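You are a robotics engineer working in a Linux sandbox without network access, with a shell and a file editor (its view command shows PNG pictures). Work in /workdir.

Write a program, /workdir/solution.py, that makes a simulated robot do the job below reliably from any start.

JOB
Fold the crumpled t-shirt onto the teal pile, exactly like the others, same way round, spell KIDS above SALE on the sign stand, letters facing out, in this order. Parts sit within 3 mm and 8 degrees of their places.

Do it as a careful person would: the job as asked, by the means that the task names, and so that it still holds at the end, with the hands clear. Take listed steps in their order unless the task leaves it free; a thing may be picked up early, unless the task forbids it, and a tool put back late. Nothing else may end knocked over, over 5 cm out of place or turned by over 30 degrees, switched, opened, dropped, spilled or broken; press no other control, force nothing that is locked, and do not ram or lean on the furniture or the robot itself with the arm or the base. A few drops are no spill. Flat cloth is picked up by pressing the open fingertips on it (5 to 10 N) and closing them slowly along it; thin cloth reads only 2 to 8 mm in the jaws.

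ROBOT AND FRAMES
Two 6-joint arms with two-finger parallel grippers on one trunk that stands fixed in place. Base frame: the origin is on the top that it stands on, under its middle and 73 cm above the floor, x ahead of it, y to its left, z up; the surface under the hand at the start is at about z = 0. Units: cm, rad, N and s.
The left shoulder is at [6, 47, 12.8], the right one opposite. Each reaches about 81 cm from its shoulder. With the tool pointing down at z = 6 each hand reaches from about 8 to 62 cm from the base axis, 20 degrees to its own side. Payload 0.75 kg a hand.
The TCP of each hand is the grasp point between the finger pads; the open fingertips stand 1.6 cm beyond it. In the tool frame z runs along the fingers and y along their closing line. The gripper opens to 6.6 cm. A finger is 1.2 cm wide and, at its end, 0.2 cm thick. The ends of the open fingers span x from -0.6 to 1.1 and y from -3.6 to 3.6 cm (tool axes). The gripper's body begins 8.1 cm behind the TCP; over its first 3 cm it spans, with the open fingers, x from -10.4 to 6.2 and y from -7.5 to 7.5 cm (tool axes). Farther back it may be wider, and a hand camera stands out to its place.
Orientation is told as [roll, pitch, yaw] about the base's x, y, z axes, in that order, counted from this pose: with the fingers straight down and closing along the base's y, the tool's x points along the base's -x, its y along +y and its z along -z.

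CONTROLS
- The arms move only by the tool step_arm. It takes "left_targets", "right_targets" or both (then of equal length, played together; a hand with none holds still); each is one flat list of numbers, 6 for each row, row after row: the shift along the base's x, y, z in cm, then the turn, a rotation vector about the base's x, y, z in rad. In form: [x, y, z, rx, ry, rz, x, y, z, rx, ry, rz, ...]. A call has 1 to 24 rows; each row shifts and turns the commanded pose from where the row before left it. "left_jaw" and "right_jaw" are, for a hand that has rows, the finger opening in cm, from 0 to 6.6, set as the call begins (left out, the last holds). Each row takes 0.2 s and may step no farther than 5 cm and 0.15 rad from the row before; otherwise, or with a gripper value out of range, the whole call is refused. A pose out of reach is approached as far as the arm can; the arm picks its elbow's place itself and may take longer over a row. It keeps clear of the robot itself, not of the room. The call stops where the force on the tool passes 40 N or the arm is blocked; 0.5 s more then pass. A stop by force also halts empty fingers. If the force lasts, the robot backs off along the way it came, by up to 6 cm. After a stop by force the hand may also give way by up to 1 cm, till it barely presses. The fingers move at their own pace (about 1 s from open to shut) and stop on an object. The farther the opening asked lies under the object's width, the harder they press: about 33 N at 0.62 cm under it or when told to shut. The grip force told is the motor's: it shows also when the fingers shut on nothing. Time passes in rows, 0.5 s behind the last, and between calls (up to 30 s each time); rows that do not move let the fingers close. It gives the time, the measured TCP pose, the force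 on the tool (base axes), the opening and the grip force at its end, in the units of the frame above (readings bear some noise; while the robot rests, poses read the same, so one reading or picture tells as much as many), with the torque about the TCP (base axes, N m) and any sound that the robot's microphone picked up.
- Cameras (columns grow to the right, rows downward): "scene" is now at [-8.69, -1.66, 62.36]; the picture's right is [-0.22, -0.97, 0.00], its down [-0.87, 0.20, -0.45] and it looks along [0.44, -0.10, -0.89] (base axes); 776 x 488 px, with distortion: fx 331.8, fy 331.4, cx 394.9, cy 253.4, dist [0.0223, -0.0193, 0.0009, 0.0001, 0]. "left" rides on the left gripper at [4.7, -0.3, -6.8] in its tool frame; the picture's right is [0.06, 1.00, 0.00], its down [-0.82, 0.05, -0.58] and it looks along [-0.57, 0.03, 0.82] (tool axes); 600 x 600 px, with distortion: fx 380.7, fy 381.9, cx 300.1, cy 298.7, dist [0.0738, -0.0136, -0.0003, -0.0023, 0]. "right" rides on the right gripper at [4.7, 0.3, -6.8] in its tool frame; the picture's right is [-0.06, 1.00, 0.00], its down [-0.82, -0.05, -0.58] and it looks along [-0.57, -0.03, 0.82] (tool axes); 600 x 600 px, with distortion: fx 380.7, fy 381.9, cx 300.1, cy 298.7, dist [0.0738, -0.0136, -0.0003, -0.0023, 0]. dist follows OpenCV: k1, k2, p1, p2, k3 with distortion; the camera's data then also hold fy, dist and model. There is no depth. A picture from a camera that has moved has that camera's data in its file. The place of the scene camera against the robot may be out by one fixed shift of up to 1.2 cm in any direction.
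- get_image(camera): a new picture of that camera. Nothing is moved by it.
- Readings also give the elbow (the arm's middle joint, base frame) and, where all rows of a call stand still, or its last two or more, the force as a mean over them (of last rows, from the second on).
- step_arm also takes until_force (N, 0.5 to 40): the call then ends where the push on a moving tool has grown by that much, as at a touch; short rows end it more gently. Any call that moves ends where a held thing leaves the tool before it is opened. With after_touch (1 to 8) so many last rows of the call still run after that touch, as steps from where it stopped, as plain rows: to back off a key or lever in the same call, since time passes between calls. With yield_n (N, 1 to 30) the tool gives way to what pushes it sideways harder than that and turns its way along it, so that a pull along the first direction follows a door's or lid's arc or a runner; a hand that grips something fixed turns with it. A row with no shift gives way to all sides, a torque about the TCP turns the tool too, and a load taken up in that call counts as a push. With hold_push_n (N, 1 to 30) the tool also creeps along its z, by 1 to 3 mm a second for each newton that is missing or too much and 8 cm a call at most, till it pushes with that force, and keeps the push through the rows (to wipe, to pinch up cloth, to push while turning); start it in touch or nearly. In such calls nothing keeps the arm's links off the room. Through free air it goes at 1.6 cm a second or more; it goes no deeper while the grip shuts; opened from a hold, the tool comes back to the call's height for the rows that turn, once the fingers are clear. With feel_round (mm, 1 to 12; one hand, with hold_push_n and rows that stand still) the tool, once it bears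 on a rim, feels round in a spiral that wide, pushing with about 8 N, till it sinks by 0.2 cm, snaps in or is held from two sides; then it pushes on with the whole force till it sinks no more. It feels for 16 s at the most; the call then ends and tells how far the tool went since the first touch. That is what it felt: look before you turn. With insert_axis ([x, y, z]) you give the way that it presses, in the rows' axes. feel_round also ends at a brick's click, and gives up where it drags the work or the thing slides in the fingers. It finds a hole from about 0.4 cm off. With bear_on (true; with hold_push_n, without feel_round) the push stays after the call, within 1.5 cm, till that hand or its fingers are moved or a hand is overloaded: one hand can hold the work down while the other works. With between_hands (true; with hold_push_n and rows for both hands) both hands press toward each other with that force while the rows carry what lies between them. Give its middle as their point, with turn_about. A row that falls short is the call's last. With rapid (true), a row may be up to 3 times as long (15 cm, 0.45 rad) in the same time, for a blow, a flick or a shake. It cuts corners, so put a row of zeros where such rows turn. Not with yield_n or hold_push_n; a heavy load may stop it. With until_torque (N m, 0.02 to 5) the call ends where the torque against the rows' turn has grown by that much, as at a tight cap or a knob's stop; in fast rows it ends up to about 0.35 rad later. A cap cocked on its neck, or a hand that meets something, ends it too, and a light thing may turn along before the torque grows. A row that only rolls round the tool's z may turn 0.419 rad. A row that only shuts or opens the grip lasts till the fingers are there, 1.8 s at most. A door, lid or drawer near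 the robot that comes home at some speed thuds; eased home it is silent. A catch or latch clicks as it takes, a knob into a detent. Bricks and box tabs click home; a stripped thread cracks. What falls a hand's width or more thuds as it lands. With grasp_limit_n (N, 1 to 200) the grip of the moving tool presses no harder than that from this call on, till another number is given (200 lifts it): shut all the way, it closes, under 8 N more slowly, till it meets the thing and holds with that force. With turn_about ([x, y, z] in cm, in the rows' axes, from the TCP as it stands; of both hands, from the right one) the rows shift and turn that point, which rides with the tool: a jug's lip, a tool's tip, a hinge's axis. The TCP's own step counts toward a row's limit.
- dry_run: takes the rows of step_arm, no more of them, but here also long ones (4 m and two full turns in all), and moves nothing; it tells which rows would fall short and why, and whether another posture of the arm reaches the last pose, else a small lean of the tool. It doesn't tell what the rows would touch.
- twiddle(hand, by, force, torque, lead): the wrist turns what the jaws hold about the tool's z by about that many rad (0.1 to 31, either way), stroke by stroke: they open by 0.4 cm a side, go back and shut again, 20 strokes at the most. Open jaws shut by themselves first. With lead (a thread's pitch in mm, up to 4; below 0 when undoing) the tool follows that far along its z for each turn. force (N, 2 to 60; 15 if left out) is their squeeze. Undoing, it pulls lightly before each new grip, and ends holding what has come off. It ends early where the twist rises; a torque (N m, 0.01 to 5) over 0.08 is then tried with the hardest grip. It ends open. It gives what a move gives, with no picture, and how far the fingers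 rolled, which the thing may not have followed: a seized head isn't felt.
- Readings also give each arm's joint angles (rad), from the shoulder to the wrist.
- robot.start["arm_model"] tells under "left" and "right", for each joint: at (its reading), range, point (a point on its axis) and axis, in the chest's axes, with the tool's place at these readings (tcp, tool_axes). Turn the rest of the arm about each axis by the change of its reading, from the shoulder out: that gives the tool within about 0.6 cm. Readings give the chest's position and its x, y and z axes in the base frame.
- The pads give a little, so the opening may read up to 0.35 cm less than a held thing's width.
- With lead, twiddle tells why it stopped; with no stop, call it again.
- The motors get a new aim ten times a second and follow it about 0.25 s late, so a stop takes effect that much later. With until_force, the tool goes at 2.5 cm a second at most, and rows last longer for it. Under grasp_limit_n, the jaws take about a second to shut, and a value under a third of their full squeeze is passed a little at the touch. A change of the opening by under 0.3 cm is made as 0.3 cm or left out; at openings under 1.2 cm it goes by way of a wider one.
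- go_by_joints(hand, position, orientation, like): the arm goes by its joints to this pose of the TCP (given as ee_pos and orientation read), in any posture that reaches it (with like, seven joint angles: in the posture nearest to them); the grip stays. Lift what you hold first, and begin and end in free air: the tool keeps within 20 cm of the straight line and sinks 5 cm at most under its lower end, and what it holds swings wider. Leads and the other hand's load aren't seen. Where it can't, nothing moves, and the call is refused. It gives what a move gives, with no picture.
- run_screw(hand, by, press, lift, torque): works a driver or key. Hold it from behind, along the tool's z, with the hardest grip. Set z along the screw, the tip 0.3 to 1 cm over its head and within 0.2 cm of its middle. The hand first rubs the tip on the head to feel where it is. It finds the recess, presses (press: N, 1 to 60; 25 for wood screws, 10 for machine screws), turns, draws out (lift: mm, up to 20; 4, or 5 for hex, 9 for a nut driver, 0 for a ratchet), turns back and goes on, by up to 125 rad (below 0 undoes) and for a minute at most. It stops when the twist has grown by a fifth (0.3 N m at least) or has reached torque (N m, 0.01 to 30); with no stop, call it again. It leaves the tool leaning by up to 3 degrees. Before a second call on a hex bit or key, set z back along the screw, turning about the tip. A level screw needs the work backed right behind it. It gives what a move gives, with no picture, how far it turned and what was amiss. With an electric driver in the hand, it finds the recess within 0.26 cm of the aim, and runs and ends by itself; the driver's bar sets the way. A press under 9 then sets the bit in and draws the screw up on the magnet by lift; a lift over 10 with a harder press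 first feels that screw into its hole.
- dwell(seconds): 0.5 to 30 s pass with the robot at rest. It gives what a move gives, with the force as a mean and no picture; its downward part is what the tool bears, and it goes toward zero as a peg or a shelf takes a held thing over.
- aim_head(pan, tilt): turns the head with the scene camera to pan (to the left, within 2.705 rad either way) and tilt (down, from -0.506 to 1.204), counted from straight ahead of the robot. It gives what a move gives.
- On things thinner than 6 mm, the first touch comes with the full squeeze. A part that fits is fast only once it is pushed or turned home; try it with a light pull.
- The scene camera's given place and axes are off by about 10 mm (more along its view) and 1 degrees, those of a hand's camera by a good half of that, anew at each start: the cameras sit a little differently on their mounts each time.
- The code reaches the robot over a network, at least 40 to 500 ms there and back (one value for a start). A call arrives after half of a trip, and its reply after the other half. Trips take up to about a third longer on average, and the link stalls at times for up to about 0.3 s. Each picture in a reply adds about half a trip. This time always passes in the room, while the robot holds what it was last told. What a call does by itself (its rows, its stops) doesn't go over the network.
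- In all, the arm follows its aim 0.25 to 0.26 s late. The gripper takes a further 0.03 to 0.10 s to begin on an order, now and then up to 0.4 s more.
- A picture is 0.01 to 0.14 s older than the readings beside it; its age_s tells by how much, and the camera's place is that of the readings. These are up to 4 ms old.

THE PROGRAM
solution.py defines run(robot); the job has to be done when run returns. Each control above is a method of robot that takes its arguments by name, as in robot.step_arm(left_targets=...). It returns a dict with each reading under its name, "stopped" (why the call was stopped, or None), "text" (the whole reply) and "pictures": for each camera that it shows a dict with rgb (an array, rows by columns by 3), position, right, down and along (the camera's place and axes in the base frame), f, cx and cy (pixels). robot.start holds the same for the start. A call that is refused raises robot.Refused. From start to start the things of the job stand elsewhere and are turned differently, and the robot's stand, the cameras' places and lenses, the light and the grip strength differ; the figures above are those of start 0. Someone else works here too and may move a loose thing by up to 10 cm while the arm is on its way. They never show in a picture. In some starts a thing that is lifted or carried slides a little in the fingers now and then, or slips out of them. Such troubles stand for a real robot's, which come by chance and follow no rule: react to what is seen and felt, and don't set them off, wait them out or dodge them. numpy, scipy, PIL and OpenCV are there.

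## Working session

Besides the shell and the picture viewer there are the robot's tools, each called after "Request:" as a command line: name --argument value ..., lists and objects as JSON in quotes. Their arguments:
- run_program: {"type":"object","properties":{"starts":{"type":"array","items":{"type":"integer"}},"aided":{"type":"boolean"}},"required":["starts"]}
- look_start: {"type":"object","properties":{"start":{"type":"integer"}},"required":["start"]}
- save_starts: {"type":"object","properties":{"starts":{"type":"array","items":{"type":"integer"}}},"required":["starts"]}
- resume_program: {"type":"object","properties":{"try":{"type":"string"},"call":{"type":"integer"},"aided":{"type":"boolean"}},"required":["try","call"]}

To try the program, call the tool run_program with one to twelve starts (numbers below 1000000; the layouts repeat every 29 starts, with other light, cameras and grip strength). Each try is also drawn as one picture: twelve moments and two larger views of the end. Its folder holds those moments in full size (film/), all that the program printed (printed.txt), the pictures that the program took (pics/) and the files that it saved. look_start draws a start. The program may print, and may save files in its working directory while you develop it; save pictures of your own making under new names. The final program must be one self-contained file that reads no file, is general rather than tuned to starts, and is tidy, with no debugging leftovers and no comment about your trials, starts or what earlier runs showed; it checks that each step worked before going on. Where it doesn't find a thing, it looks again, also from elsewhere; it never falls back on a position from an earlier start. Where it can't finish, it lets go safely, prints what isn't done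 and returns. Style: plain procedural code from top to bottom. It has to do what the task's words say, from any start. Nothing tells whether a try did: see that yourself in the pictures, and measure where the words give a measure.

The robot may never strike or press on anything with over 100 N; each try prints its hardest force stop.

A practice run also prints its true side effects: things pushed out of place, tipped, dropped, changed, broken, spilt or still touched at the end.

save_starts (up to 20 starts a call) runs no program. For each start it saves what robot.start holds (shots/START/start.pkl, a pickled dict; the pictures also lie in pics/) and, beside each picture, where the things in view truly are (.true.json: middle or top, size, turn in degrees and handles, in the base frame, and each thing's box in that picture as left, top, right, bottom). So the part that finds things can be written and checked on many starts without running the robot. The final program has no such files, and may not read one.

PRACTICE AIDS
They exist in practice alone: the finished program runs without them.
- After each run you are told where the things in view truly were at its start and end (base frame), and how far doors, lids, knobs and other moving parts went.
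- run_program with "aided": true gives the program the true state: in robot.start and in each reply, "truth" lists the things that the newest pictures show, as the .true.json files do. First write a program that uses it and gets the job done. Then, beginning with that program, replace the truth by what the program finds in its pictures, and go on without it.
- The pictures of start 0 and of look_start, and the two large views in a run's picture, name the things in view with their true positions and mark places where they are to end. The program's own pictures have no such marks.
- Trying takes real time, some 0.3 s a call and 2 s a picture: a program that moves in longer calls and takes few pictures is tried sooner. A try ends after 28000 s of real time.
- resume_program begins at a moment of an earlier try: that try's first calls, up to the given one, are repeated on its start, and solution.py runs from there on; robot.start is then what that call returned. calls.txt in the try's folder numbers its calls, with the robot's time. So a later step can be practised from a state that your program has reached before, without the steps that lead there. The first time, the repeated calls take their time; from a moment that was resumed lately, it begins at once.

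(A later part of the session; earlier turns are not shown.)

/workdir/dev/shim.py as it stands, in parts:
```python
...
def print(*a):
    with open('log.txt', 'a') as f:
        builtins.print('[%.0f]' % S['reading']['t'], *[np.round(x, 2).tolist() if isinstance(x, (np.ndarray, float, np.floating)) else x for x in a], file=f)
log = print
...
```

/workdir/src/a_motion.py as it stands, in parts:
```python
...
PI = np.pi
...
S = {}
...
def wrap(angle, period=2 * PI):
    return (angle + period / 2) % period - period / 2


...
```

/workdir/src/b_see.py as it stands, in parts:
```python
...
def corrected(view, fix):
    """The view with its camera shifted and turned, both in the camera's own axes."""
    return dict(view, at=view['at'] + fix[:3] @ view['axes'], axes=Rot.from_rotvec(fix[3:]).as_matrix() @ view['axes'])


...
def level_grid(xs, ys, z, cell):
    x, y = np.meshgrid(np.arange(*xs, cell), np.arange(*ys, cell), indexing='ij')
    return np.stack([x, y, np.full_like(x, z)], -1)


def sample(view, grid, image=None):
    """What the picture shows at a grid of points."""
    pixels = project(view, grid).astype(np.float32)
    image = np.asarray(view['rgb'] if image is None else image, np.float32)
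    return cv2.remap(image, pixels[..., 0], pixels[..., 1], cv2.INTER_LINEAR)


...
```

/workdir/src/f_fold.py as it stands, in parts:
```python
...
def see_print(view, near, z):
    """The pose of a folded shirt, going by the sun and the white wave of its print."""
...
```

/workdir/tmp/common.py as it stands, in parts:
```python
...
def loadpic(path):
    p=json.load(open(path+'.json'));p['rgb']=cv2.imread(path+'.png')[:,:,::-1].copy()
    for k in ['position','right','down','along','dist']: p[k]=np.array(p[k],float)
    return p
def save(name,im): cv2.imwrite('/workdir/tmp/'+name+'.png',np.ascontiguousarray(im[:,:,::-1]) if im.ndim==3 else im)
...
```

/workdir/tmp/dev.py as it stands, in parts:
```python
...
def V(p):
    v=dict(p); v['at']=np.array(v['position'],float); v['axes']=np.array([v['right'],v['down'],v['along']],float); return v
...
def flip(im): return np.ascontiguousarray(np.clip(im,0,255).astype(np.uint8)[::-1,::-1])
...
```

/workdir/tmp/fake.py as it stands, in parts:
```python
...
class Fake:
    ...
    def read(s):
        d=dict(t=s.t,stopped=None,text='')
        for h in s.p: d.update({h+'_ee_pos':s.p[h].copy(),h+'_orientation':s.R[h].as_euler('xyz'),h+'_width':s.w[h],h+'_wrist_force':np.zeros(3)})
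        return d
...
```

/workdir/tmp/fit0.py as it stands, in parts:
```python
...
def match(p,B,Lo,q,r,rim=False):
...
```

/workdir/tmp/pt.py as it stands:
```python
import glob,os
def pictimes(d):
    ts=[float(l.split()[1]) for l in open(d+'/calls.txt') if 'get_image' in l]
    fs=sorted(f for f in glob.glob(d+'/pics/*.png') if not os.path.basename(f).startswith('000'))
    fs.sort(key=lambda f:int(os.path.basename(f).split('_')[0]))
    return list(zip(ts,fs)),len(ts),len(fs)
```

Request:
run_program --starts '[110,20,103,108,112,113,114,115]' --aided false

```text
start 110: the program ran to its end; ended at 603 s after 408 calls; force stops 1, the hardest at 40 N; side effects: none; picture: runs/068_start110/film.png
truly, at the start (base frame, cm): teal t-shirt middle [30.2, 1.9, 3.0], its own corners (two of the hem, then the upper outer ends) [[31.0, -5.2, 0.2], [30.4, 0.3, 0.1], [40.4, 5.5, 0.1], [22.7, -4.1, 0.1]], the middle of its top edge [32.9, 10.6, 0.4], 20% lying open; sign stand middle [32.2, 29.9, 2.7], turned -16.0 degrees; letter block middle [39.9, -30.4, 2.0], turned -87.0 degrees; letter block middle [33.1, -35.6, 2.0], turned -87.0 degrees; letter block middle [39.9, -40.8, 2.0], turned -99.0 degrees; letter block middle [33.1, -25.2, 2.0], turned -83.0 degrees; letter block middle [26.2, -34.0, 1.5], turned -130.0 degrees; letter block middle [39.9, -35.6, 2.0], turned -83.0 degrees; letter block middle [33.1, -30.4, 2.0], turned -99.0 degrees; letter block middle [39.9, -25.2, 2.0], turned -99.0 degrees; letter tray middle [36.5, -33.0, 0.6], turned -90.0 degrees; orange shorts middle [56.7, -37.9, 3.6], its own corners (two of the hem, then the upper outer ends) [[61.5, -41.9, 0.5], [59.5, -30.9, 0.5], [61.8, -29.2, 3.0], [65.8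, -42.2, 0.9]], the middle of its top edge [57.5, -29.4, 4.9], 19% lying open; sorting tub middle [56.5, -37.0, 3.0], turned -90.0 degrees
truly, at the end (base frame, cm): teal t-shirt middle [58.9, 6.0, 3.5], its own corners (two of the hem, then the upper outer ends) [[62.9, -0.3, 0.2], [59.9, 2.3, 1.3], [64.5, 10.5, 0.1], [52.2, 7.3, 0.1]], the middle of its top edge [57.3, 9.9, 0.4], 16% lying open; sign stand middle [32.4, 29.6, 2.7], turned -14.0 degrees; letter block middle [27.1, 28.0, 2.3], turned -14.0 degrees; letter block middle [30.2, 27.3, 2.3], turned -14.0 degrees; letter block middle [33.4, 26.5, 2.3], turned -14.0 degrees; letter block middle [36.4, 25.8, 2.3], turned -15.0 degrees; letter block middle [28.4, 33.4, 6.1], turned -14.0 degrees; letter block middle [31.6, 32.7, 6.1], turned -13.0 degrees; letter block middle [34.7, 32.0, 6.1], turned -14.0 degrees; letter block middle [37.7, 31.2, 6.1], turned 165.0 degrees; folded teal t-shirt middle [29.3, 51.1, 3.1], turned -74.0 degrees; folded teal t-shirt middle [29.7, 48.3, 1.0], turned -71.0 degrees; letter tray middle [36.5, -33.0, 0.6], turned -90.0 degrees; orange shorts middle [56.7, -37.9, 3.6], its own corners (two of the hem, then the upper outer ends) [[61.5, -41.9, 0.5], [59.5, -30.9, 0.5], [61.8, -29.2, 3.0], [65.8, -42.2, 0.9]], the middle of its top edge [57.5, -29.4, 4.9], 19% lying open; sorting tub middle [56.5, -37.0, 3.0], turned -90.0 degrees

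start 20: the program ran to its end; ended at 434 s after 343 calls; force stops 0; side effects: none; picture: runs/068_start20/film.png
truly, at the start (base frame, cm): teal t-shirt middle [27.8, -4.9, 3.0], its own corners (two of the hem, then the upper outer ends) [[27.0, 2.2, 0.2], [27.6, -3.3, 0.1], [17.6, -8.5, 0.1], [35.3, 1.1, 0.1]], the middle of its top edge [25.1, -13.6, 0.4], 20% lying open; sign stand middle [32.5, 26.5, 2.7], turned -90.0 degrees; letter block middle [34.9, -35.4, 2.0], turned -87.0 degrees; letter block middle [28.1, -40.6, 2.0], turned -87.0 degrees; letter block middle [34.9, -45.8, 2.0], turned -99.0 degrees; letter block middle [28.1, -30.2, 2.0], turned -83.0 degrees; letter block middle [20.2, -36.5, 1.5], turned 123.0 degrees; letter block middle [34.9, -40.6, 2.0], turned -83.0 degrees; letter block middle [28.1, -35.4, 2.0], turned -99.0 degrees; letter block middle [34.9, -30.2, 2.0], turned -99.0 degrees; letter tray middle [31.5, -38.0, 0.6], turned -90.0 degrees; orange shorts middle [51.7, -42.9, 3.6], its own corners (two of the hem, then the upper outer ends) [[56.5, -46.9, 0.5], [54.5, -35.9, 0.5], [56.8, -34.2, 3.0], [60.8, -47.2, 0.9]], the middle of its top edge [52.5, -34.4, 4.9], 19% lying open; sorting tub middle [51.5, -42.0, 3.0], turned -90.0 degrees
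truly, at the end (base frame, cm): teal t-shirt middle [54.8, 3.3, 2.6], its own corners (two of the hem, then the upper outer ends) [[53.7, 12.4, 0.3], [50.5, 1.0, 0.6], [46.1, -2.2, 0.1], [59.4, 9.2, 0.1]], the middle of its top edge [56.4, -3.9, 0.2], 20% lying open; sign stand middle [33.1, 26.8, 2.7], turned -94.0 degrees; letter block middle [30.7, 31.8, 2.3], turned -94.0 degrees; letter block middle [30.5, 28.5, 2.3], turned -94.0 degrees; letter block middle [30.2, 25.5, 2.3], turned -94.0 degrees; letter block middle [30.0, 22.3, 2.3], turned -95.0 degrees; letter block middle [36.2, 31.4, 6.1], turned -94.0 degrees; letter block middle [36.0, 28.2, 6.1], turned -94.0 degrees; letter block middle [35.8, 25.1, 6.1], turned -94.0 degrees; letter block middle [35.6, 21.9, 6.1], turned -94.0 degrees; folded teal t-shirt middle [29.9, 47.1, 3.1], turned -95.0 degrees; folded teal t-shirt middle [30.0, 46.4, 1.0], turned -93.0 degrees; letter tray middle [31.5, -38.0, 0.6], turned -90.0 degrees; orange shorts middle [51.7, -42.9, 3.6], its own corners (two of the hem, then the upper outer ends) [[56.5, -46.9, 0.5], [54.5, -35.9, 0.5], [56.8, -34.2, 3.0], [60.8, -47.2, 0.9]], the middle of its top edge [52.5, -34.4, 4.9], 19% lying open; sorting tub middle [51.5, -42.0, 3.0], turned -90.0 degrees; sorting tub middle [55.4, 37.7, 3.0], turned -89.0 degrees

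start 103: the program ran to its end; ended at 455 s after 346 calls; force stops 0; side effects: none; picture: runs/068_start103/film.png
truly, at the start (base frame, cm): teal t-shirt middle [32.8, -9.9, 3.0], its own corners (two of the hem, then the upper outer ends) [[32.0, -2.8, 0.2], [32.6, -8.3, 0.1], [22.6, -13.5, 0.1], [40.3, -3.9, 0.1]], the middle of its top edge [30.1, -18.6, 0.4], 20% lying open; sign stand middle [32.7, 20.8, 2.7], turned -10.0 degrees; letter block middle [38.5, -38.8, 2.0], turned -87.0 degrees; letter block middle [31.7, -44.0, 2.0], turned -87.0 degrees; letter block middle [38.6, -49.2, 2.0], turned -99.0 degrees; letter block middle [31.7, -33.6, 2.0], turned -83.0 degrees; letter block middle [26.4, -44.6, 1.5], turned 115.0 degrees; letter block middle [35.8, -43.5, 2.0], turned 44.0 degrees; letter block middle [31.7, -38.8, 2.0], turned -99.0 degrees; letter block middle [38.5, -33.6, 2.0], turned -99.0 degrees; folded teal t-shirt middle [32.1, 41.2, 3.1], turned -89.0 degrees; folded teal t-shirt middle [32.4, 40.8, 1.0], turned -90.0 degrees; sorting tub middle [58.0, 33.0, 3.0], turned -93.0 degrees; letter tray middle [35.1, -41.4, 0.6], turned -90.0 degrees; orange shorts middle [56.7, -47.9, 3.6], its own corners (two of the hem, then the upper outer ends) [[61.5, -51.9, 0.5], [59.5, -40.9, 0.5], [61.8, -39.2, 3.0], [65.8, -52.2, 0.9]], the middle of its top edge [57.5, -39.4, 4.9], 19% lying open; sorting tub middle [56.5, -47.0, 3.0], turned -90.0 degrees
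truly, at the end (base frame, cm): teal t-shirt middle [52.6, -1.3, 3.0], its own corners (two of the hem, then the upper outer ends) [[46.6, 2.2, 2.1], [47.5, -6.0, 0.9], [57.0, -5.8, 0.1], [48.5, -4.0, 0.1]], the middle of its top edge [60.3, 3.5, 0.2], 17% lying open; sign stand middle [32.4, 20.4, 2.7], turned -9.0 degrees; letter block middle [37.6, 22.4, 6.1], turned -9.0 degrees; letter block middle [30.4, 17.9, 2.3], turned -9.0 degrees; letter block middle [33.6, 17.4, 2.3], turned -9.0 degrees; letter block middle [36.7, 16.9, 2.3], turned -9.0 degrees; letter block middle [28.1, 23.8, 6.1], turned -8.0 degrees; letter block middle [31.3, 23.4, 6.1], turned -9.0 degrees; letter block middle [34.3, 22.9, 6.1], turned -9.0 degrees; letter block middle [27.2, 18.4, 2.3], turned -9.0 degrees; folded teal t-shirt middle [30.6, 41.1, 3.1], turned -91.0 degrees; folded teal t-shirt middle [31.2, 40.9, 1.0], turned -90.0 degrees; letter tray middle [35.1, -41.4, 0.6], turned -90.0 degrees; orange shorts middle [56.7, -47.9, 3.6], its own corners (two of the hem, then the upper outer ends) [[61.5, -51.9, 0.5], [59.5, -40.9, 0.5], [61.8, -39.2, 3.0], [65.8, -52.2, 0.9]], the middle of its top edge [57.5, -39.4, 4.9], 19% lying open; sorting tub middle [56.5, -47.0, 3.0], turned -90.0 degrees

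start 108: the program ran to its end; ended at 479 s after 409 calls; force stops 0; side effects: none; picture: runs/068_start108/film.png
truly, at the start (base frame, cm): teal t-shirt middle [30.2, 1.9, 3.0], its own corners (two of the hem, then the upper outer ends) [[31.0, -5.2, 0.2], [30.4, 0.3, 0.1], [40.4, 5.5, 0.1], [22.7, -4.1, 0.1]], the middle of its top edge [32.9, 10.6, 0.4], 20% lying open; sign stand middle [37.5, 31.5, 2.7], turned -90.0 degrees; letter block middle [39.9, -30.4, 2.0], turned -87.0 degrees; letter block middle [33.1, -35.6, 2.0], turned -87.0 degrees; letter block middle [39.9, -40.8, 2.0], turned -99.0 degrees; letter block middle [33.1, -25.2, 2.0], turned -83.0 degrees; letter block middle [25.2, -32.1, 1.5], turned 20.0 degrees; letter block middle [39.9, -35.6, 2.0], turned -83.0 degrees; letter block middle [33.1, -30.4, 2.0], turned -99.0 degrees; letter block middle [39.9, -25.2, 2.0], turned -99.0 degrees; letter tray middle [36.5, -33.0, 0.6], turned -90.0 degrees; orange shorts middle [56.7, -37.9, 3.6], its own corners (two of the hem, then the upper outer ends) [[61.5, -41.9, 0.5], [59.5, -30.9, 0.5], [61.8, -29.2, 3.0], [65.8, -42.2, 0.9]], the middle of its top edge [57.5, -29.4, 4.9], 19% lying open; sorting tub middle [56.5, -37.0, 3.0], turned -90.0 degrees; sorting tub middle [58.6, 38.1, 3.0], turned -93.0 degrees
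truly, at the end (base frame, cm): teal t-shirt middle [57.5, 5.8, 3.4], its own corners (two of the hem, then the upper outer ends) [[61.8, -2.0, 0.2], [59.8, 0.9, 1.5], [61.2, 9.6, 0.1], [50.0, 10.9, 0.1]], the middle of its top edge [56.1, 10.1, 1.0], 18% lying open; sign stand middle [38.8, 31.7, 2.7], turned -95.0 degrees; letter block middle [41.2, 26.7, 6.1], turned -97.0 degrees; letter block middle [36.1, 33.6, 2.3], turned -95.0 degrees; letter block middle [35.9, 30.4, 2.3], turned -95.0 degrees; letter block middle [35.5, 27.2, 2.3], turned -95.0 degrees; letter block middle [41.9, 36.3, 6.1], turned -95.0 degrees; letter block middle [41.6, 33.1, 6.1], turned -95.0 degrees; letter block middle [41.4, 29.9, 6.1], turned -95.0 degrees; letter block middle [36.4, 36.7, 2.3], turned -95.0 degrees; folded teal t-shirt middle [30.7, 52.0, 3.1], turned -93.0 degrees; folded teal t-shirt middle [31.0, 51.8, 1.0], turned -93.0 degrees; letter tray middle [36.5, -33.0, 0.6], turned -90.0 degrees; orange shorts middle [56.7, -37.9, 3.6], its own corners (two of the hem, then the upper outer ends) [[61.5, -41.9, 0.5], [59.5, -30.9, 0.5], [61.8, -29.2, 3.0], [65.8, -42.2, 0.9]], the middle of its top edge [57.5, -29.4, 4.9], 19% lying open

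start 112: the program ran to its end; ended at 492 s after 348 calls; force stops 0; side effects: none; picture: runs/068_start112/film.png
truly, at the start (base frame, cm): teal t-shirt middle [30.2, 1.9, 3.0], its own corners (two of the hem, then the upper outer ends) [[31.0, -5.2, 0.2], [30.4, 0.3, 0.1], [40.4, 5.5, 0.1], [22.7, -4.1, 0.1]], the middle of its top edge [32.9, 10.6, 0.4], 20% lying open; sign stand middle [39.6, 25.2, 2.7], turned -4.0 degrees; letter block middle [39.9, -30.4, 2.0], turned -87.0 degrees; letter block middle [33.1, -35.6, 2.0], turned -87.0 degrees; letter block middle [39.9, -40.8, 2.0], turned -99.0 degrees; letter block middle [33.1, -25.2, 2.0], turned -83.0 degrees; letter block middle [25.2, -34.1, 1.5], turned -5.0 degrees; letter block middle [39.9, -35.6, 2.0], turned -83.0 degrees; letter block middle [33.1, -30.4, 2.0], turned -99.0 degrees; letter block middle [39.9, -25.2, 2.0], turned -99.0 degrees; letter tray middle [36.5, -33.0, 0.6], turned -90.0 degrees; orange shorts middle [56.7, -37.9, 3.6], its own corners (two of the hem, then the upper outer ends) [[61.5, -41.9, 0.5], [59.5, -30.9, 0.5], [61.8, -29.2, 3.0], [65.8, -42.2, 0.9]], the middle of its top edge [57.5, -29.4, 4.9], 19% lying open; sorting tub middle [56.5, -37.0, 3.0], turned -90.0 degrees
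truly, at the end (base frame, cm): teal t-shirt middle [58.6, 5.9, 3.1], its own corners (two of the hem, then the upper outer ends) [[61.6, -0.8, 0.2], [63.8, 3.9, 0.5], [63.3, 12.5, 0.1], [51.1, 5.4, 0.1]], the middle of its top edge [56.7, 11.0, 1.2], 17% lying open; sign stand middle [38.5, 24.3, 2.7], turned -2.0 degrees; letter block middle [33.6, 21.7, 2.3], turned -2.0 degrees; letter block middle [36.9, 21.6, 2.3], turned -2.0 degrees; letter block middle [40.0, 21.5, 2.3], turned -2.0 degrees; letter block middle [43.3, 21.4, 2.3], turned -3.0 degrees; letter block middle [33.8, 27.2, 6.1], turned -2.0 degrees; letter block middle [37.0, 27.1, 6.1], turned -2.0 degrees; letter block middle [40.3, 27.1, 6.1], turned -2.0 degrees; letter block middle [43.4, 27.0, 6.1], turned -3.0 degrees; folded teal t-shirt middle [31.7, 51.2, 3.1], turned -89.0 degrees; folded teal t-shirt middle [32.2, 49.2, 1.0], turned -85.0 degrees; letter tray middle [36.5, -33.0, 0.6], turned -90.0 degrees; orange shorts middle [56.7, -37.9, 3.6], its own corners (two of the hem, then the upper outer ends) [[61.5, -41.9, 0.5], [59.5, -30.9, 0.5], [61.8, -29.2, 3.0], [65.8, -42.2, 0.9]], the middle of its top edge [57.5, -29.4, 4.9], 19% lying open; sorting tub middle [56.5, -37.0, 3.0], turned -90.0 degrees

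start 113: the program ran to its end; ended at 450 s after 349 calls; force stops 0; side effects: none; picture: runs/068_start113/film.png
truly, at the start (base frame, cm): teal t-shirt middle [32.8, -9.9, 3.0], its own corners (two of the hem, then the upper outer ends) [[32.0, -2.8, 0.2], [32.6, -8.3, 0.1], [22.6, -13.5, 0.1], [40.3, -3.9, 0.1]], the middle of its top edge [30.1, -18.6, 0.4], 20% lying open; sign stand middle [33.2, 17.3, 2.7], turned -117.0 degrees; letter block middle [39.9, -40.4, 2.0], turned -87.0 degrees; letter block middle [31.8, -46.5, 2.0], turned -101.0 degrees; letter block middle [39.9, -50.8, 2.0], turned -99.0 degrees; letter block middle [33.1, -35.2, 2.0], turned -83.0 degrees; letter block middle [25.7, -51.0, 1.5], turned -146.0 degrees; letter block middle [39.9, -45.6, 2.0], turned -83.0 degrees; letter block middle [32.1, -41.3, 2.0], turned 122.0 degrees; letter block middle [39.9, -35.2, 2.0], turned -99.0 degrees; folded teal t-shirt middle [31.2, 39.7, 3.1], turned -93.0 degrees; folded teal t-shirt middle [31.4, 38.9, 1.0], turned -95.0 degrees; letter tray middle [36.5, -43.0, 0.6], turned -90.0 degrees; sorting tub middle [60.8, 36.2, 3.0], turned -84.0 degrees; orange shorts middle [56.7, -47.9, 3.6], its own corners (two of the hem, then the upper outer ends) [[61.5, -51.9, 0.5], [59.5, -40.9, 0.5], [61.8, -39.2, 3.0], [65.8, -52.2, 0.9]], the middle of its top edge [57.5, -39.4, 4.9], 19% lying open; sorting tub middle [56.5, -47.0, 3.0], turned -90.0 degrees
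truly, at the end (base frame, cm): teal t-shirt middle [51.4, 2.6, 2.6], its own corners (two of the hem, then the upper outer ends) [[50.3, 12.7, 0.1], [47.6, 5.4, 0.6], [42.0, -4.4, 0.1], [55.0, 7.1, 0.1]], the middle of its top edge [52.2, -7.7, 0.2], 22% lying open; sign stand middle [34.2, 17.2, 2.7], turned -123.0 degrees; letter block middle [33.8, 11.7, 6.1], turned -123.0 degrees; letter block middle [32.7, 20.1, 2.3], turned -123.0 degrees; letter block middle [31.0, 17.4, 2.3], turned -123.0 degrees; letter block middle [29.1, 14.7, 2.3], turned -123.0 degrees; letter block middle [39.1, 19.7, 6.1], turned -123.0 degrees; letter block middle [37.4, 17.0, 6.1], turned -123.0 degrees; letter block middle [35.6, 14.4, 6.1], turned -123.0 degrees; letter block middle [34.5, 22.7, 2.3], turned -123.0 degrees; folded teal t-shirt middle [31.2, 40.3, 3.1], turned -100.0 degrees; folded teal t-shirt middle [31.7, 39.5, 1.0], turned -101.0 degrees; letter tray middle [36.4, -43.0, 0.6], turned -90.0 degrees; orange shorts middle [56.7, -47.9, 3.6], its own corners (two of the hem, then the upper outer ends) [[61.5, -51.9, 0.5], [59.5, -40.9, 0.5], [61.8, -39.2, 3.0], [65.8, -52.2, 0.9]], the middle of its top edge [57.5, -39.4, 4.9], 19% lying open; sorting tub middle [56.5, -47.0, 3.0], turned -90.0 degrees

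start 114: the program ran to its end; ended at 451 s after 337 calls; force stops 0; side effects: none; picture: runs/068_start114/film.png
truly, at the start (base frame, cm): teal t-shirt middle [30.2, 1.9, 3.0], its own corners (two of the hem, then the upper outer ends) [[31.0, -5.2, 0.2], [30.4, 0.3, 0.1], [40.4, 5.5, 0.1], [22.7, -4.1, 0.1]], the middle of its top edge [32.9, 10.6, 0.4], 20% lying open; sign stand middle [35.5, 27.9, 2.7], turned 146.0 degrees; letter block middle [39.4, -29.9, 2.0], turned -85.0 degrees; letter block middle [32.8, -35.3, 2.0], turned -85.0 degrees; letter block middle [39.7, -40.3, 2.0], turned -97.0 degrees; letter block middle [32.5, -24.9, 2.0], turned -81.0 degrees; letter block middle [32.9, -40.5, 2.0], turned -81.0 degrees; letter block middle [39.6, -35.1, 2.0], turned -81.0 degrees; letter block middle [32.6, -30.1, 2.0], turned -97.0 degrees; letter block middle [39.3, -24.7, 2.0], turned -97.0 degrees; letter tray middle [36.1, -32.6, 0.6], turned -88.0 degrees; orange shorts middle [56.7, -37.9, 3.6], its own corners (two of the hem, then the upper outer ends) [[61.5, -41.9, 0.5], [59.5, -30.9, 0.5], [61.8, -29.2, 3.0], [65.8, -42.2, 0.9]], the middle of its top edge [57.5, -29.4, 4.9], 19% lying open; sorting tub middle [56.5, -37.0, 3.0], turned -90.0 degrees
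truly, at the end (base frame, cm): teal t-shirt middle [58.9, 5.7, 3.3], its own corners (two of the hem, then the upper outer ends) [[61.7, -0.2, 0.2], [61.7, 2.8, 1.8], [64.1, 11.5, 0.1], [52.4, 6.2, 0.1]], the middle of its top edge [56.8, 10.3, 1.2], 17% lying open; sign stand middle [36.2, 27.4, 2.7], turned 140.0 degrees; letter block middle [41.6, 26.5, 2.3], turned 140.0 degrees; letter block middle [39.1, 28.6, 2.3], turned 140.0 degrees; letter block middle [36.6, 30.6, 2.3], turned 140.0 degrees; letter block middle [34.3, 32.7, 2.3], turned 140.0 degrees; letter block middle [38.0, 22.2, 6.1], turned 140.0 degrees; letter block middle [35.5, 24.3, 6.1], turned 140.0 degrees; letter block middle [33.1, 26.3, 6.1], turned 140.0 degrees; letter block middle [30.6, 28.3, 6.1], turned 140.0 degrees; folded teal t-shirt middle [30.9, 51.8, 3.1], turned -92.0 degrees; folded teal t-shirt middle [31.1, 51.2, 1.0], turned -91.0 degrees; letter tray middle [36.1, -32.6, 0.6], turned -88.0 degrees; orange shorts middle [56.7, -37.9, 3.6], its own corners (two of the hem, then the upper outer ends) [[61.5, -41.9, 0.5], [59.5, -30.9, 0.5], [61.8, -29.2, 3.0], [65.8, -42.2, 0.9]], the middle of its top edge [57.5, -29.4, 4.9], 19% lying open; sorting tub middle [56.5, -37.0, 3.0], turned -90.0 degrees

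start 115: the program ran to its end; ended at 442 s after 361 calls; force stops 1, the hardest at 40 N; side effects: none; picture: runs/068_start115/film.png
truly, at the start (base frame, cm): teal t-shirt middle [30.2, -8.1, 3.0], its own corners (two of the hem, then the upper outer ends) [[31.0, -15.2, 0.2], [30.4, -9.7, 0.1], [40.4, -4.5, 0.1], [22.7, -14.1, 0.1]], the middle of its top edge [32.9, 0.6, 0.4], 20% lying open; sign stand middle [33.4, 18.8, 2.7], turned -150.0 degrees; letter block middle [37.6, -39.9, 2.0], turned 37.0 degrees; letter block middle [35.9, -44.8, 2.0], turned 63.0 degrees; letter block middle [39.9, -50.8, 2.0], turned -99.0 degrees; letter block middle [33.1, -35.2, 2.0], turned -83.0 degrees; letter block middle [24.8, -49.8, 1.5], turned -142.0 degrees; letter block middle [39.9, -45.6, 2.0], turned -83.0 degrees; letter block middle [33.1, -40.4, 2.0], turned -99.0 degrees; letter block middle [39.9, -35.2, 2.0], turned -99.0 degrees; folded teal t-shirt middle [33.2, 40.6, 3.1], turned -92.0 degrees; letter tray middle [36.5, -43.0, 0.6], turned -90.0 degrees; folded teal t-shirt middle [33.4, 39.9, 1.0], turned -93.0 degrees; orange shorts middle [56.7, -47.9, 3.6], its own corners (two of the hem, then the upper outer ends) [[61.5, -51.9, 0.5], [59.5, -40.9, 0.5], [61.8, -39.2, 3.0], [65.8, -52.2, 0.9]], the middle of its top edge [57.5, -39.4, 4.9], 19% lying open; sorting tub middle [56.5, -47.0, 3.0], turned -90.0 degrees; sorting tub middle [60.1, 34.8, 3.0], turned -94.0 degrees
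truly, at the end (base frame, cm): teal t-shirt middle [52.8, -0.7, 3.2], its own corners (two of the hem, then the upper outer ends) [[55.8, -7.7, 0.2], [55.6, -4.7, 1.4], [56.8, 5.7, 0.1], [44.8, 2.4, 0.8]], the middle of its top edge [47.0, 3.1, 0.4], 18% lying open; sign stand middle [35.1, 18.2, 2.7], turned -153.0 degrees; letter block middle [32.1, 13.6, 6.1], turned -154.0 degrees; letter block middle [35.3, 21.4, 2.3], turned -153.0 degrees; letter block middle [32.4, 20.0, 2.3], turned -153.0 degrees; letter block middle [29.6, 18.5, 2.3], turned -153.0 degrees; letter block middle [40.7, 17.9, 6.1], turned -153.0 degrees; letter block middle [37.9, 16.4, 6.1], turned -153.0 degrees; letter block middle [35.0, 15.0, 6.1], turned -153.0 degrees; letter block middle [38.2, 22.9, 2.3], turned -153.0 degrees; folded teal t-shirt middle [29.5, 41.7, 3.1], turned -89.0 degrees; folded teal t-shirt middle [30.3, 41.6, 1.0], turned -91.0 degrees; letter tray middle [36.5, -43.0, 0.6], turned -90.0 degrees; orange shorts middle [56.7, -47.9, 3.6], its own corners (two of the hem, then the upper outer ends) [[61.5, -51.9, 0.5], [59.5, -40.9, 0.5], [61.8, -39.2, 3.0], [65.8, -52.2, 0.9]], the middle of its top edge [57.5, -39.4, 4.9], 19% lying open; sorting tub middle [56.5, -47.0, 3.0], turned -90.0 degrees
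```

```bash
cd /workdir/runs; for s in 110 20 115 112; do echo "== $s"; grep -E "leg |pile \[|STOP" 068_start$s/log.txt | sed -E 's/ w [0-9.]+ F / F/' | cut -c1-130; done; for s in 110 20 103 108 112 113 114 115; do echo "== $s"; grep -E "\] (the |cannot|Stopped|Done)" 068_start$s/log.txt | cut -c1-70 | tr '\n' ';'; echo; done
```

```text
== 110
[24] pile [32.05, 51.01, 0.0, 0.07, 0.0, 0.0] lane 2.5 stand [32.58, 29.79, 0.0, 2.9, 0.0, 0.0]
[96] leg left [33.79, 61.25, 2.86, 1.64, -0.02, -0.05] F[3.7, 2.8, -0.8] aim [33.66, 60.64, 3.1]
[98] leg left [28.77, 32.72, 2.67, 1.57, -0.02, -0.03] F[-1.7, 1.6, 0.6] aim [28.79, 31.8, 3.1]
[104] pile [28.6, 22.4, 0.0, -0.04] goal [27.2, 22.0, 0.0, 0.0]
[114] leg left [29.44, 32.09, 2.78, 1.53, 0.01, -0.05] F[-1.8, 2.8, -0.2] aim [29.63, 31.87, 3.1]
[116] leg left [27.45, 12.15, 2.46, 1.57, 0.01, -0.05] F[-1.3, 3.7, -0.1] aim [27.43, 11.8, 3.48]
[122] pile [27.8, 2.39, 0.0, -0.04] goal [26.4, 2.0, 0.0, 0.0]
[132] leg right [26.61, -7.32, 2.38, -1.61, 0.01, 0.14] F[-2.3, -3.7, 1.0] aim [26.77, -7.08, 3.1]
[134] STOP stopped in row 7 (right hand): F at 40 N  [] [28.93, 10.58, 1.8, -1.58, 0.06, 0.26]
[134] leg right [28.93, 10.58, 1.8, -1.58, 0.06, 0.26] F[4.2, 12.0, 3.8] aim [28.93, 10.58, 1.8]
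[141] pile [30.41, 18.92, 0.0, 0.13] home [32.05, 51.01, 0.0, 0.07]
[152] leg left [29.81, 9.14, 2.61, -1.44, -0.06, 0.21] F[3.0, -6.2, -1.0] aim [29.91, 9.26, 3.1]
[155] leg left [31.68, 40.16, 3.88, -1.5, -0.05, 0.19] F[3.4, -2.0, -1.7] aim [31.58, 40.66, 3.1]
[160] pile [29.87, 48.71, 0.0, 0.35] home [32.05, 51.01, 0.0, 0.07]
== 20
[21] pile [29.73, 46.98, 0.0, -0.06, 0.0, 0.0] lane -2.0 stand [32.9, 26.64, 0.0, 1.57, 0.0, 0.0]
[68] STOP  ['row 20 (row 20: the arm is stretched; short by 0.3 cm and 0.105 rad)'] [53.41, 3.63, 43.54, -1.32, 0.79, -0.82]
[70] STOP  ['row 7 (row 7: the arm is stretched; short by 0.1 cm and 0.105 rad)'] [53.94, 3.82, 43.68, -1.32, 0.82, -0.82]
[71] STOP  ['row 1 (row 1: the arm is stretched; short by 0.1 cm and 0.122 rad)'] [54.14, 3.72, 42.98, -1.32, 0.81, -0.81]
[72] STOP  ['row 1 (row 1: the arm is stretched; short by 0.3 cm and 0.105 rad)'] [54.09, 3.85, 43.01, -1.32, 0.8, -0.8]
[74] STOP  ['row 7 (row 7: the arm is stretched; short by 0.2 cm and 0.087 rad)'] [53.78, 4.18, 44.11, -1.32, 0.81, -0.81]
[76] STOP  ['row 7 (row 7: the arm is stretched; short by 0.1 cm and 0.087 rad)'] [54.06, 4.12, 43.75, -1.31, 0.82, -0.8]
[92] leg left [30.67, 56.63, 2.79, 1.52, -0.03, -0.03] F[3.6, 1.3, 0.9] aim [30.55, 56.45, 3.1]
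[95] leg left [28.11, 27.91, 2.35, 1.57, -0.02, -0.02] F[-2.5, 3.6, 0.4] aim [28.02, 27.3, 3.18]
[100] pile [25.6, 17.62, 0.0, -0.12] goal [27.2, 17.5, 0.0, 0.0]
[108] leg left [24.91, 27.54, 2.55, 1.46, -0.01, -0.04] F[-1.5, 2.5, 1.5] aim [25.21, 27.23, 3.1]
[110] leg left [26.0, 7.5, 2.27, 1.57, -0.0, -0.04] F[-1.3, 3.6, 1.1] aim [26.02, 7.3, 3.59]
[116] pile [25.07, -2.57, 0.0, -0.1] goal [26.4, -2.5, 0.0, 0.0]
[124] leg right [23.98, -12.63, 2.58, -1.68, 0.01, 0.15] F[-1.6, -4.2, 0.4] aim [24.17, -12.03, 3.1]
[127] leg right [26.48, 11.69, 2.36, -1.57, 0.03, 0.22] F[-2.9, -8.6, -0.3] aim [26.5, 12.2, 3.79]
[133] pile [27.44, 20.75, 0.0, 0.16] home [29.73, 46.98, 0.0, -0.06]
[142] leg left [26.57, 11.15, 2.29, -1.42, -0.06, 0.21] F[1.8, -4.9, -1.3] aim [26.56, 11.0, 3.1]
[144] leg left [28.98, 36.59, 3.28, -1.63, -0.01, 0.19] F[3.3, -2.5, -0.2] aim [28.87, 36.71, 3.1]
[150] pile [30.12, 46.54, 0.0, -0.16] home [29.73, 46.98, 0.0, -0.06]
== 115
[18] pile [34.95, 41.23, 0.0, -0.06, 0.0, 0.0] lane -4.0 stand [34.84, 19.09, 0.0, 0.53, 0.0, 0.0]
[81] STOP  ['row 17 (row 17: the arm is stretched; short by 0.4 cm and 0.105 rad)'] [49.86, 1.4, 44.96, -1.26, 0.73, -0.89]
[83] STOP  ['row 7 (row 7: the arm is stretched; short by 0.1 cm and 0.087 rad)'] [50.97, 1.9, 44.8, -1.25, 0.76, -0.88]
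[85] STOP  ['row 7 (row 7: the arm is stretched; short by 0.0 cm and 0.087 rad)'] [51.27, 1.96, 44.59, -1.24, 0.78, -0.86]
[88] STOP  ['row 7 (row 7: the arm is stretched; short by 0.0 cm and 0.087 rad)'] [51.28, 2.03, 44.73, -1.25, 0.78, -0.87]
[90] STOP  ['row 7 (row 7: the arm is stretched; short by 0.1 cm and 0.087 rad)'] [51.3, 2.1, 44.65, -1.25, 0.76, -0.87]
[92] STOP  ['row 7 (row 7: the arm is stretched; short by 0.0 cm and 0.087 rad)'] [51.34, 2.04, 44.7, -1.25, 0.77, -0.88]
[106] leg left [37.54, 50.78, 2.43, 1.51, -0.04, -0.03] F[4.8, 2.5, -1.3] aim [37.75, 50.57, 3.1]
[108] leg left [29.95, 25.98, 2.44, 1.57, -0.02, -0.02] F[-2.3, 4.2, 1.8] aim [30.08, 25.3, 3.11]
[113] pile [26.55, 15.66, 0.0, -0.12] goal [27.2, 15.5, 0.0, 0.0]
[121] leg left [26.32, 25.78, 2.69, 1.45, -0.01, -0.05] F[-1.4, 2.0, 0.2] aim [26.63, 25.23, 3.1]
[123] leg left [26.37, 5.9, 2.67, 1.57, 0.0, -0.05] F[-2.3, 4.6, 1.3] aim [26.47, 5.3, 3.58]
[128] pile [26.41, -4.85, 0.0, -0.1] goal [26.4, -4.5, 0.0, 0.0]
[136] leg right [24.66, -14.65, 2.63, -1.68, 0.01, 0.14] F[-2.1, -4.3, 0.1] aim [24.92, -14.25, 3.1]
[138] STOP stopped in row 9 (right hand): F at 40 N  [] [28.79, 8.82, 2.12, -1.6, 0.05, 0.26]
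[138] leg right [28.79, 8.82, 2.12, -1.6, 0.05, 0.26] F[4.9, 10.8, 3.2] aim [28.79, 8.82, 2.12]
[144] pile [29.24, 19.08, 0.0, 0.19] home [34.95, 41.23, 0.0, -0.06]
[152] leg left [26.58, 9.07, 2.79, -1.38, -0.06, 0.21] F[3.3, -6.5, -1.0] aim [26.56, 8.94, 3.1]
[154] leg left [32.52, 31.15, 2.82, -1.62, -0.02, 0.2] F[3.2, -2.9, -1.7] aim [32.46, 31.06, 3.1]
[160] pile [31.74, 40.67, 0.0, 0.03] home [34.95, 41.23, 0.0, -0.06]
== 112
[24] pile [32.57, 51.88, 0.0, -0.03, 0.0, 0.0] lane 2.5 stand [39.77, 25.66, 0.0, 3.09, 0.0, 0.0]
[108] leg left [34.24, 61.61, 2.68, 1.53, -0.02, -0.06] F[4.2, 3.3, -1.1] aim [34.27, 61.32, 3.1]
[111] leg left [28.57, 32.57, 2.3, 1.57, -0.02, -0.04] F[-3.2, 1.4, 0.8] aim [28.91, 31.8, 3.1]
[117] pile [29.07, 22.07, 0.0, -0.03] goal [27.2, 22.0, 0.0, 0.0]
[127] leg left [30.19, 31.95, 3.02, 1.54, 0.01, -0.06] F[-3.7, 2.8, -0.7] aim [30.34, 31.54, 3.1]
[129] leg left [27.79, 12.37, 2.93, 1.57, 0.01, -0.04] F[-0.9, 2.8, 0.3] aim [27.67, 11.8, 3.46]
[135] pile [28.29, 1.99, 0.0, -0.03] goal [26.4, 2.0, 0.0, 0.0]
[144] leg right [27.12, -7.84, 2.64, -1.61, 0.01, 0.14] F[-2.5, -4.8, 1.0] aim [27.28, -7.49, 3.1]
[147] leg right [29.35, 12.03, 1.83, -1.58, 0.07, 0.27] F[-2.8, -7.5, 0.2] aim [29.42, 12.2, 3.66]
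[154] pile [30.57, 21.38, 0.0, 0.14] home [32.57, 51.88, 0.0, -0.03]
[164] leg left [29.74, 11.67, 2.49, -1.44, -0.05, 0.21] F[3.4, -5.5, -0.7] aim [29.92, 11.71, 3.1]
[167] leg left [31.82, 41.2, 3.91, -1.6, -0.03, 0.19] F[3.8, -1.8, -0.6] aim [31.93, 41.59, 3.1]
[172] pile [32.18, 49.22, 0.0, 0.07] home [32.57, 51.88, 0.0, -0.03]
== 110
[254] the block is not where it was;[467] the block is not where it was;[603] Done.;
== 20
[434] Done.;
== 103
[455] Done.;
== 108
[182] the block is not where it was;[479] Done.;
== 112
[34] the stand is not where it was;[492] Done.;
== 113
[450] Done.;
== 114
[201] the block is not where it was;[450] Done.;
== 115
[28] the stand is not where it was;[442] Done.;
```

```bash
cd /workdir/tmp; cat > n7.py <<'E'
from dev import *
from pt import pictimes
import re,os
ims=[]
for d in sorted(glob.glob('/workdir/runs/068_start*')):
    S.update(pickle.load(open(d+'/S.pkl','rb')))
    P,a,b=pictimes(d); P=[p for p in P if 'scene' in p[1]]
    L=open(d+'/log.txt').read().split('\n'); out=[]; row=[]
    for i,l in enumerate(L):
        m=re.match(r'\[(\d+)\] pile \[([^]]*)\]',l)
        if not m: continue
        near=np.array(eval('['+m[2]+']')); t=int(m[1])
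        p=min(P,key=lambda p:abs(p[0]-t-.2))
        if t<40: continue
        v=corrected(V(loadpic(p[1][:-4])),S['fix']['scene'])
        a=see_print(v,near,4.2)
        leg=re.match(r'\[(\d+)\] leg (\w+) \[([^]]*)\]',L[i-1]); h=np.array(eval('['+leg[3]+']'))
        out.append(f'{leg[2][0]} hand x {h[0]:.1f} z {h[2]:.1f} hd {wrap(h[3]-PI/2,PI):.2f} -> {a[[0,1,3]] if a is not None else None} ({near[0]:.1f} {near[3]:.2f})')
        g=level_grid(near[0] + np.array([-16, 16]), near[1] + np.array([-14, 14]), 4.2, .2); row.append(flip(sample(v,g))[:160,:140])
    ims.append(np.vstack(row[:4]))
    print(d[-3:],*out,sep='\n  ')
from PIL import Image
Image.fromarray(np.hstack(ims)).save('m.png')
E
python n7.py
```

```text
103
  l hand x 28.9 z 2.2 hd -0.00 -> [27.22 15.38 -0.05] (27.2 -0.05)
  l hand x 26.6 z 2.5 hd -0.00 -> [27.15 -4.17 -0.06] (27.1 -0.05)
  r hand x 28.9 z 2.1 hd -0.01 -> [28.14 22.4   0.07] (29.3 0.14)
  l hand x 30.7 z 2.8 hd -0.04 -> [30.04 40.18  0.01] (31.2 0.07)
108
  l hand x 29.2 z 2.4 hd -0.01 -> [26.54 22.29 -0.12] (26.5 -0.12)
  l hand x 26.4 z 2.7 hd -0.00 -> [26.8  2.6 -0.1] (26.8 -0.10)
  r hand x 28.7 z 2.0 hd -0.01 -> [29.41 20.94 -0.01] (30.0 0.13)
  l hand x 32.6 z 2.3 hd -0.03 -> [31.59 51.54 -0.06] (32.1 -0.17)
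110
  l hand x 28.8 z 2.7 hd -0.00 -> [28.61 22.41 -0.04] (28.6 -0.04)
  l hand x 27.4 z 2.5 hd -0.00 -> [27.79  2.4  -0.04] (27.8 -0.04)
  r hand x 28.9 z 1.8 hd -0.01 -> [29.54 19.9   0.02] (30.4 0.13)
  l hand x 31.7 z 3.9 hd 0.07 -> [29.07 50.41  0.28] (29.9 0.35)
112
  l hand x 28.6 z 2.3 hd -0.00 -> [29.09 22.08 -0.03] (29.1 -0.03)
  l hand x 27.8 z 2.9 hd -0.00 -> [28.29  1.99 -0.03] (28.3 -0.03)
  r hand x 29.4 z 1.8 hd -0.01 -> [29.69 22.26  0.03] (30.6 0.14)
  l hand x 31.8 z 3.9 hd -0.03 -> [31.41 51.18  0.02] (32.2 0.07)
113
  l hand x 29.0 z 2.4 hd -0.00 -> [26.58 15.4  -0.15] (26.6 -0.15)
  l hand x 26.5 z 3.0 hd -0.00 -> [25.68 -4.63 -0.15] (25.7 -0.15)
  r hand x 27.8 z 2.7 hd 0.00 -> [28.55 22.97 -0.03] (29.2 0.04)
  l hand x 30.2 z 2.6 hd -0.11 -> [31.76 40.42 -0.18] (32.5 -0.26)
114
  l hand x 28.5 z 2.1 hd -0.00 -> [25.67 21.84 -0.14] (25.7 -0.14)
  l hand x 26.1 z 2.4 hd -0.00 -> [24.76  2.23 -0.14] (24.8 -0.14)
  r hand x 26.8 z 2.8 hd -0.01 -> [27.99 22.21 -0.04] (28.3 0.04)
  l hand x 31.0 z 3.2 hd 0.00 -> [30.47 50.92 -0.03] (30.7 -0.15)
115
  l hand x 29.9 z 2.4 hd -0.00 -> [26.56 15.66 -0.12] (26.6 -0.12)
  l hand x 26.4 z 2.7 hd -0.00 -> [26.41 -4.85 -0.1 ] (26.4 -0.10)
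  r hand x 28.8 z 2.1 hd -0.03 -> [27.94 19.92  0.12] (29.2 0.19)
  l hand x 32.5 z 2.8 hd -0.05 -> [30.55 42.1   0.01] (31.7 0.03)
t20
  l hand x 28.1 z 2.4 hd -0.00 -> [25.6  17.63 -0.12] (25.6 -0.12)
  l hand x 26.0 z 2.3 hd -0.00 -> [25.07 -2.57 -0.11] (25.1 -0.10)
  r hand x 26.5 z 2.4 hd 0.00 -> [26.94 21.64  0.02] (27.4 0.16)
  l hand x 29.0 z 3.3 hd -0.06 -> [29.81 46.72 -0.08] (30.1 -0.16)
```

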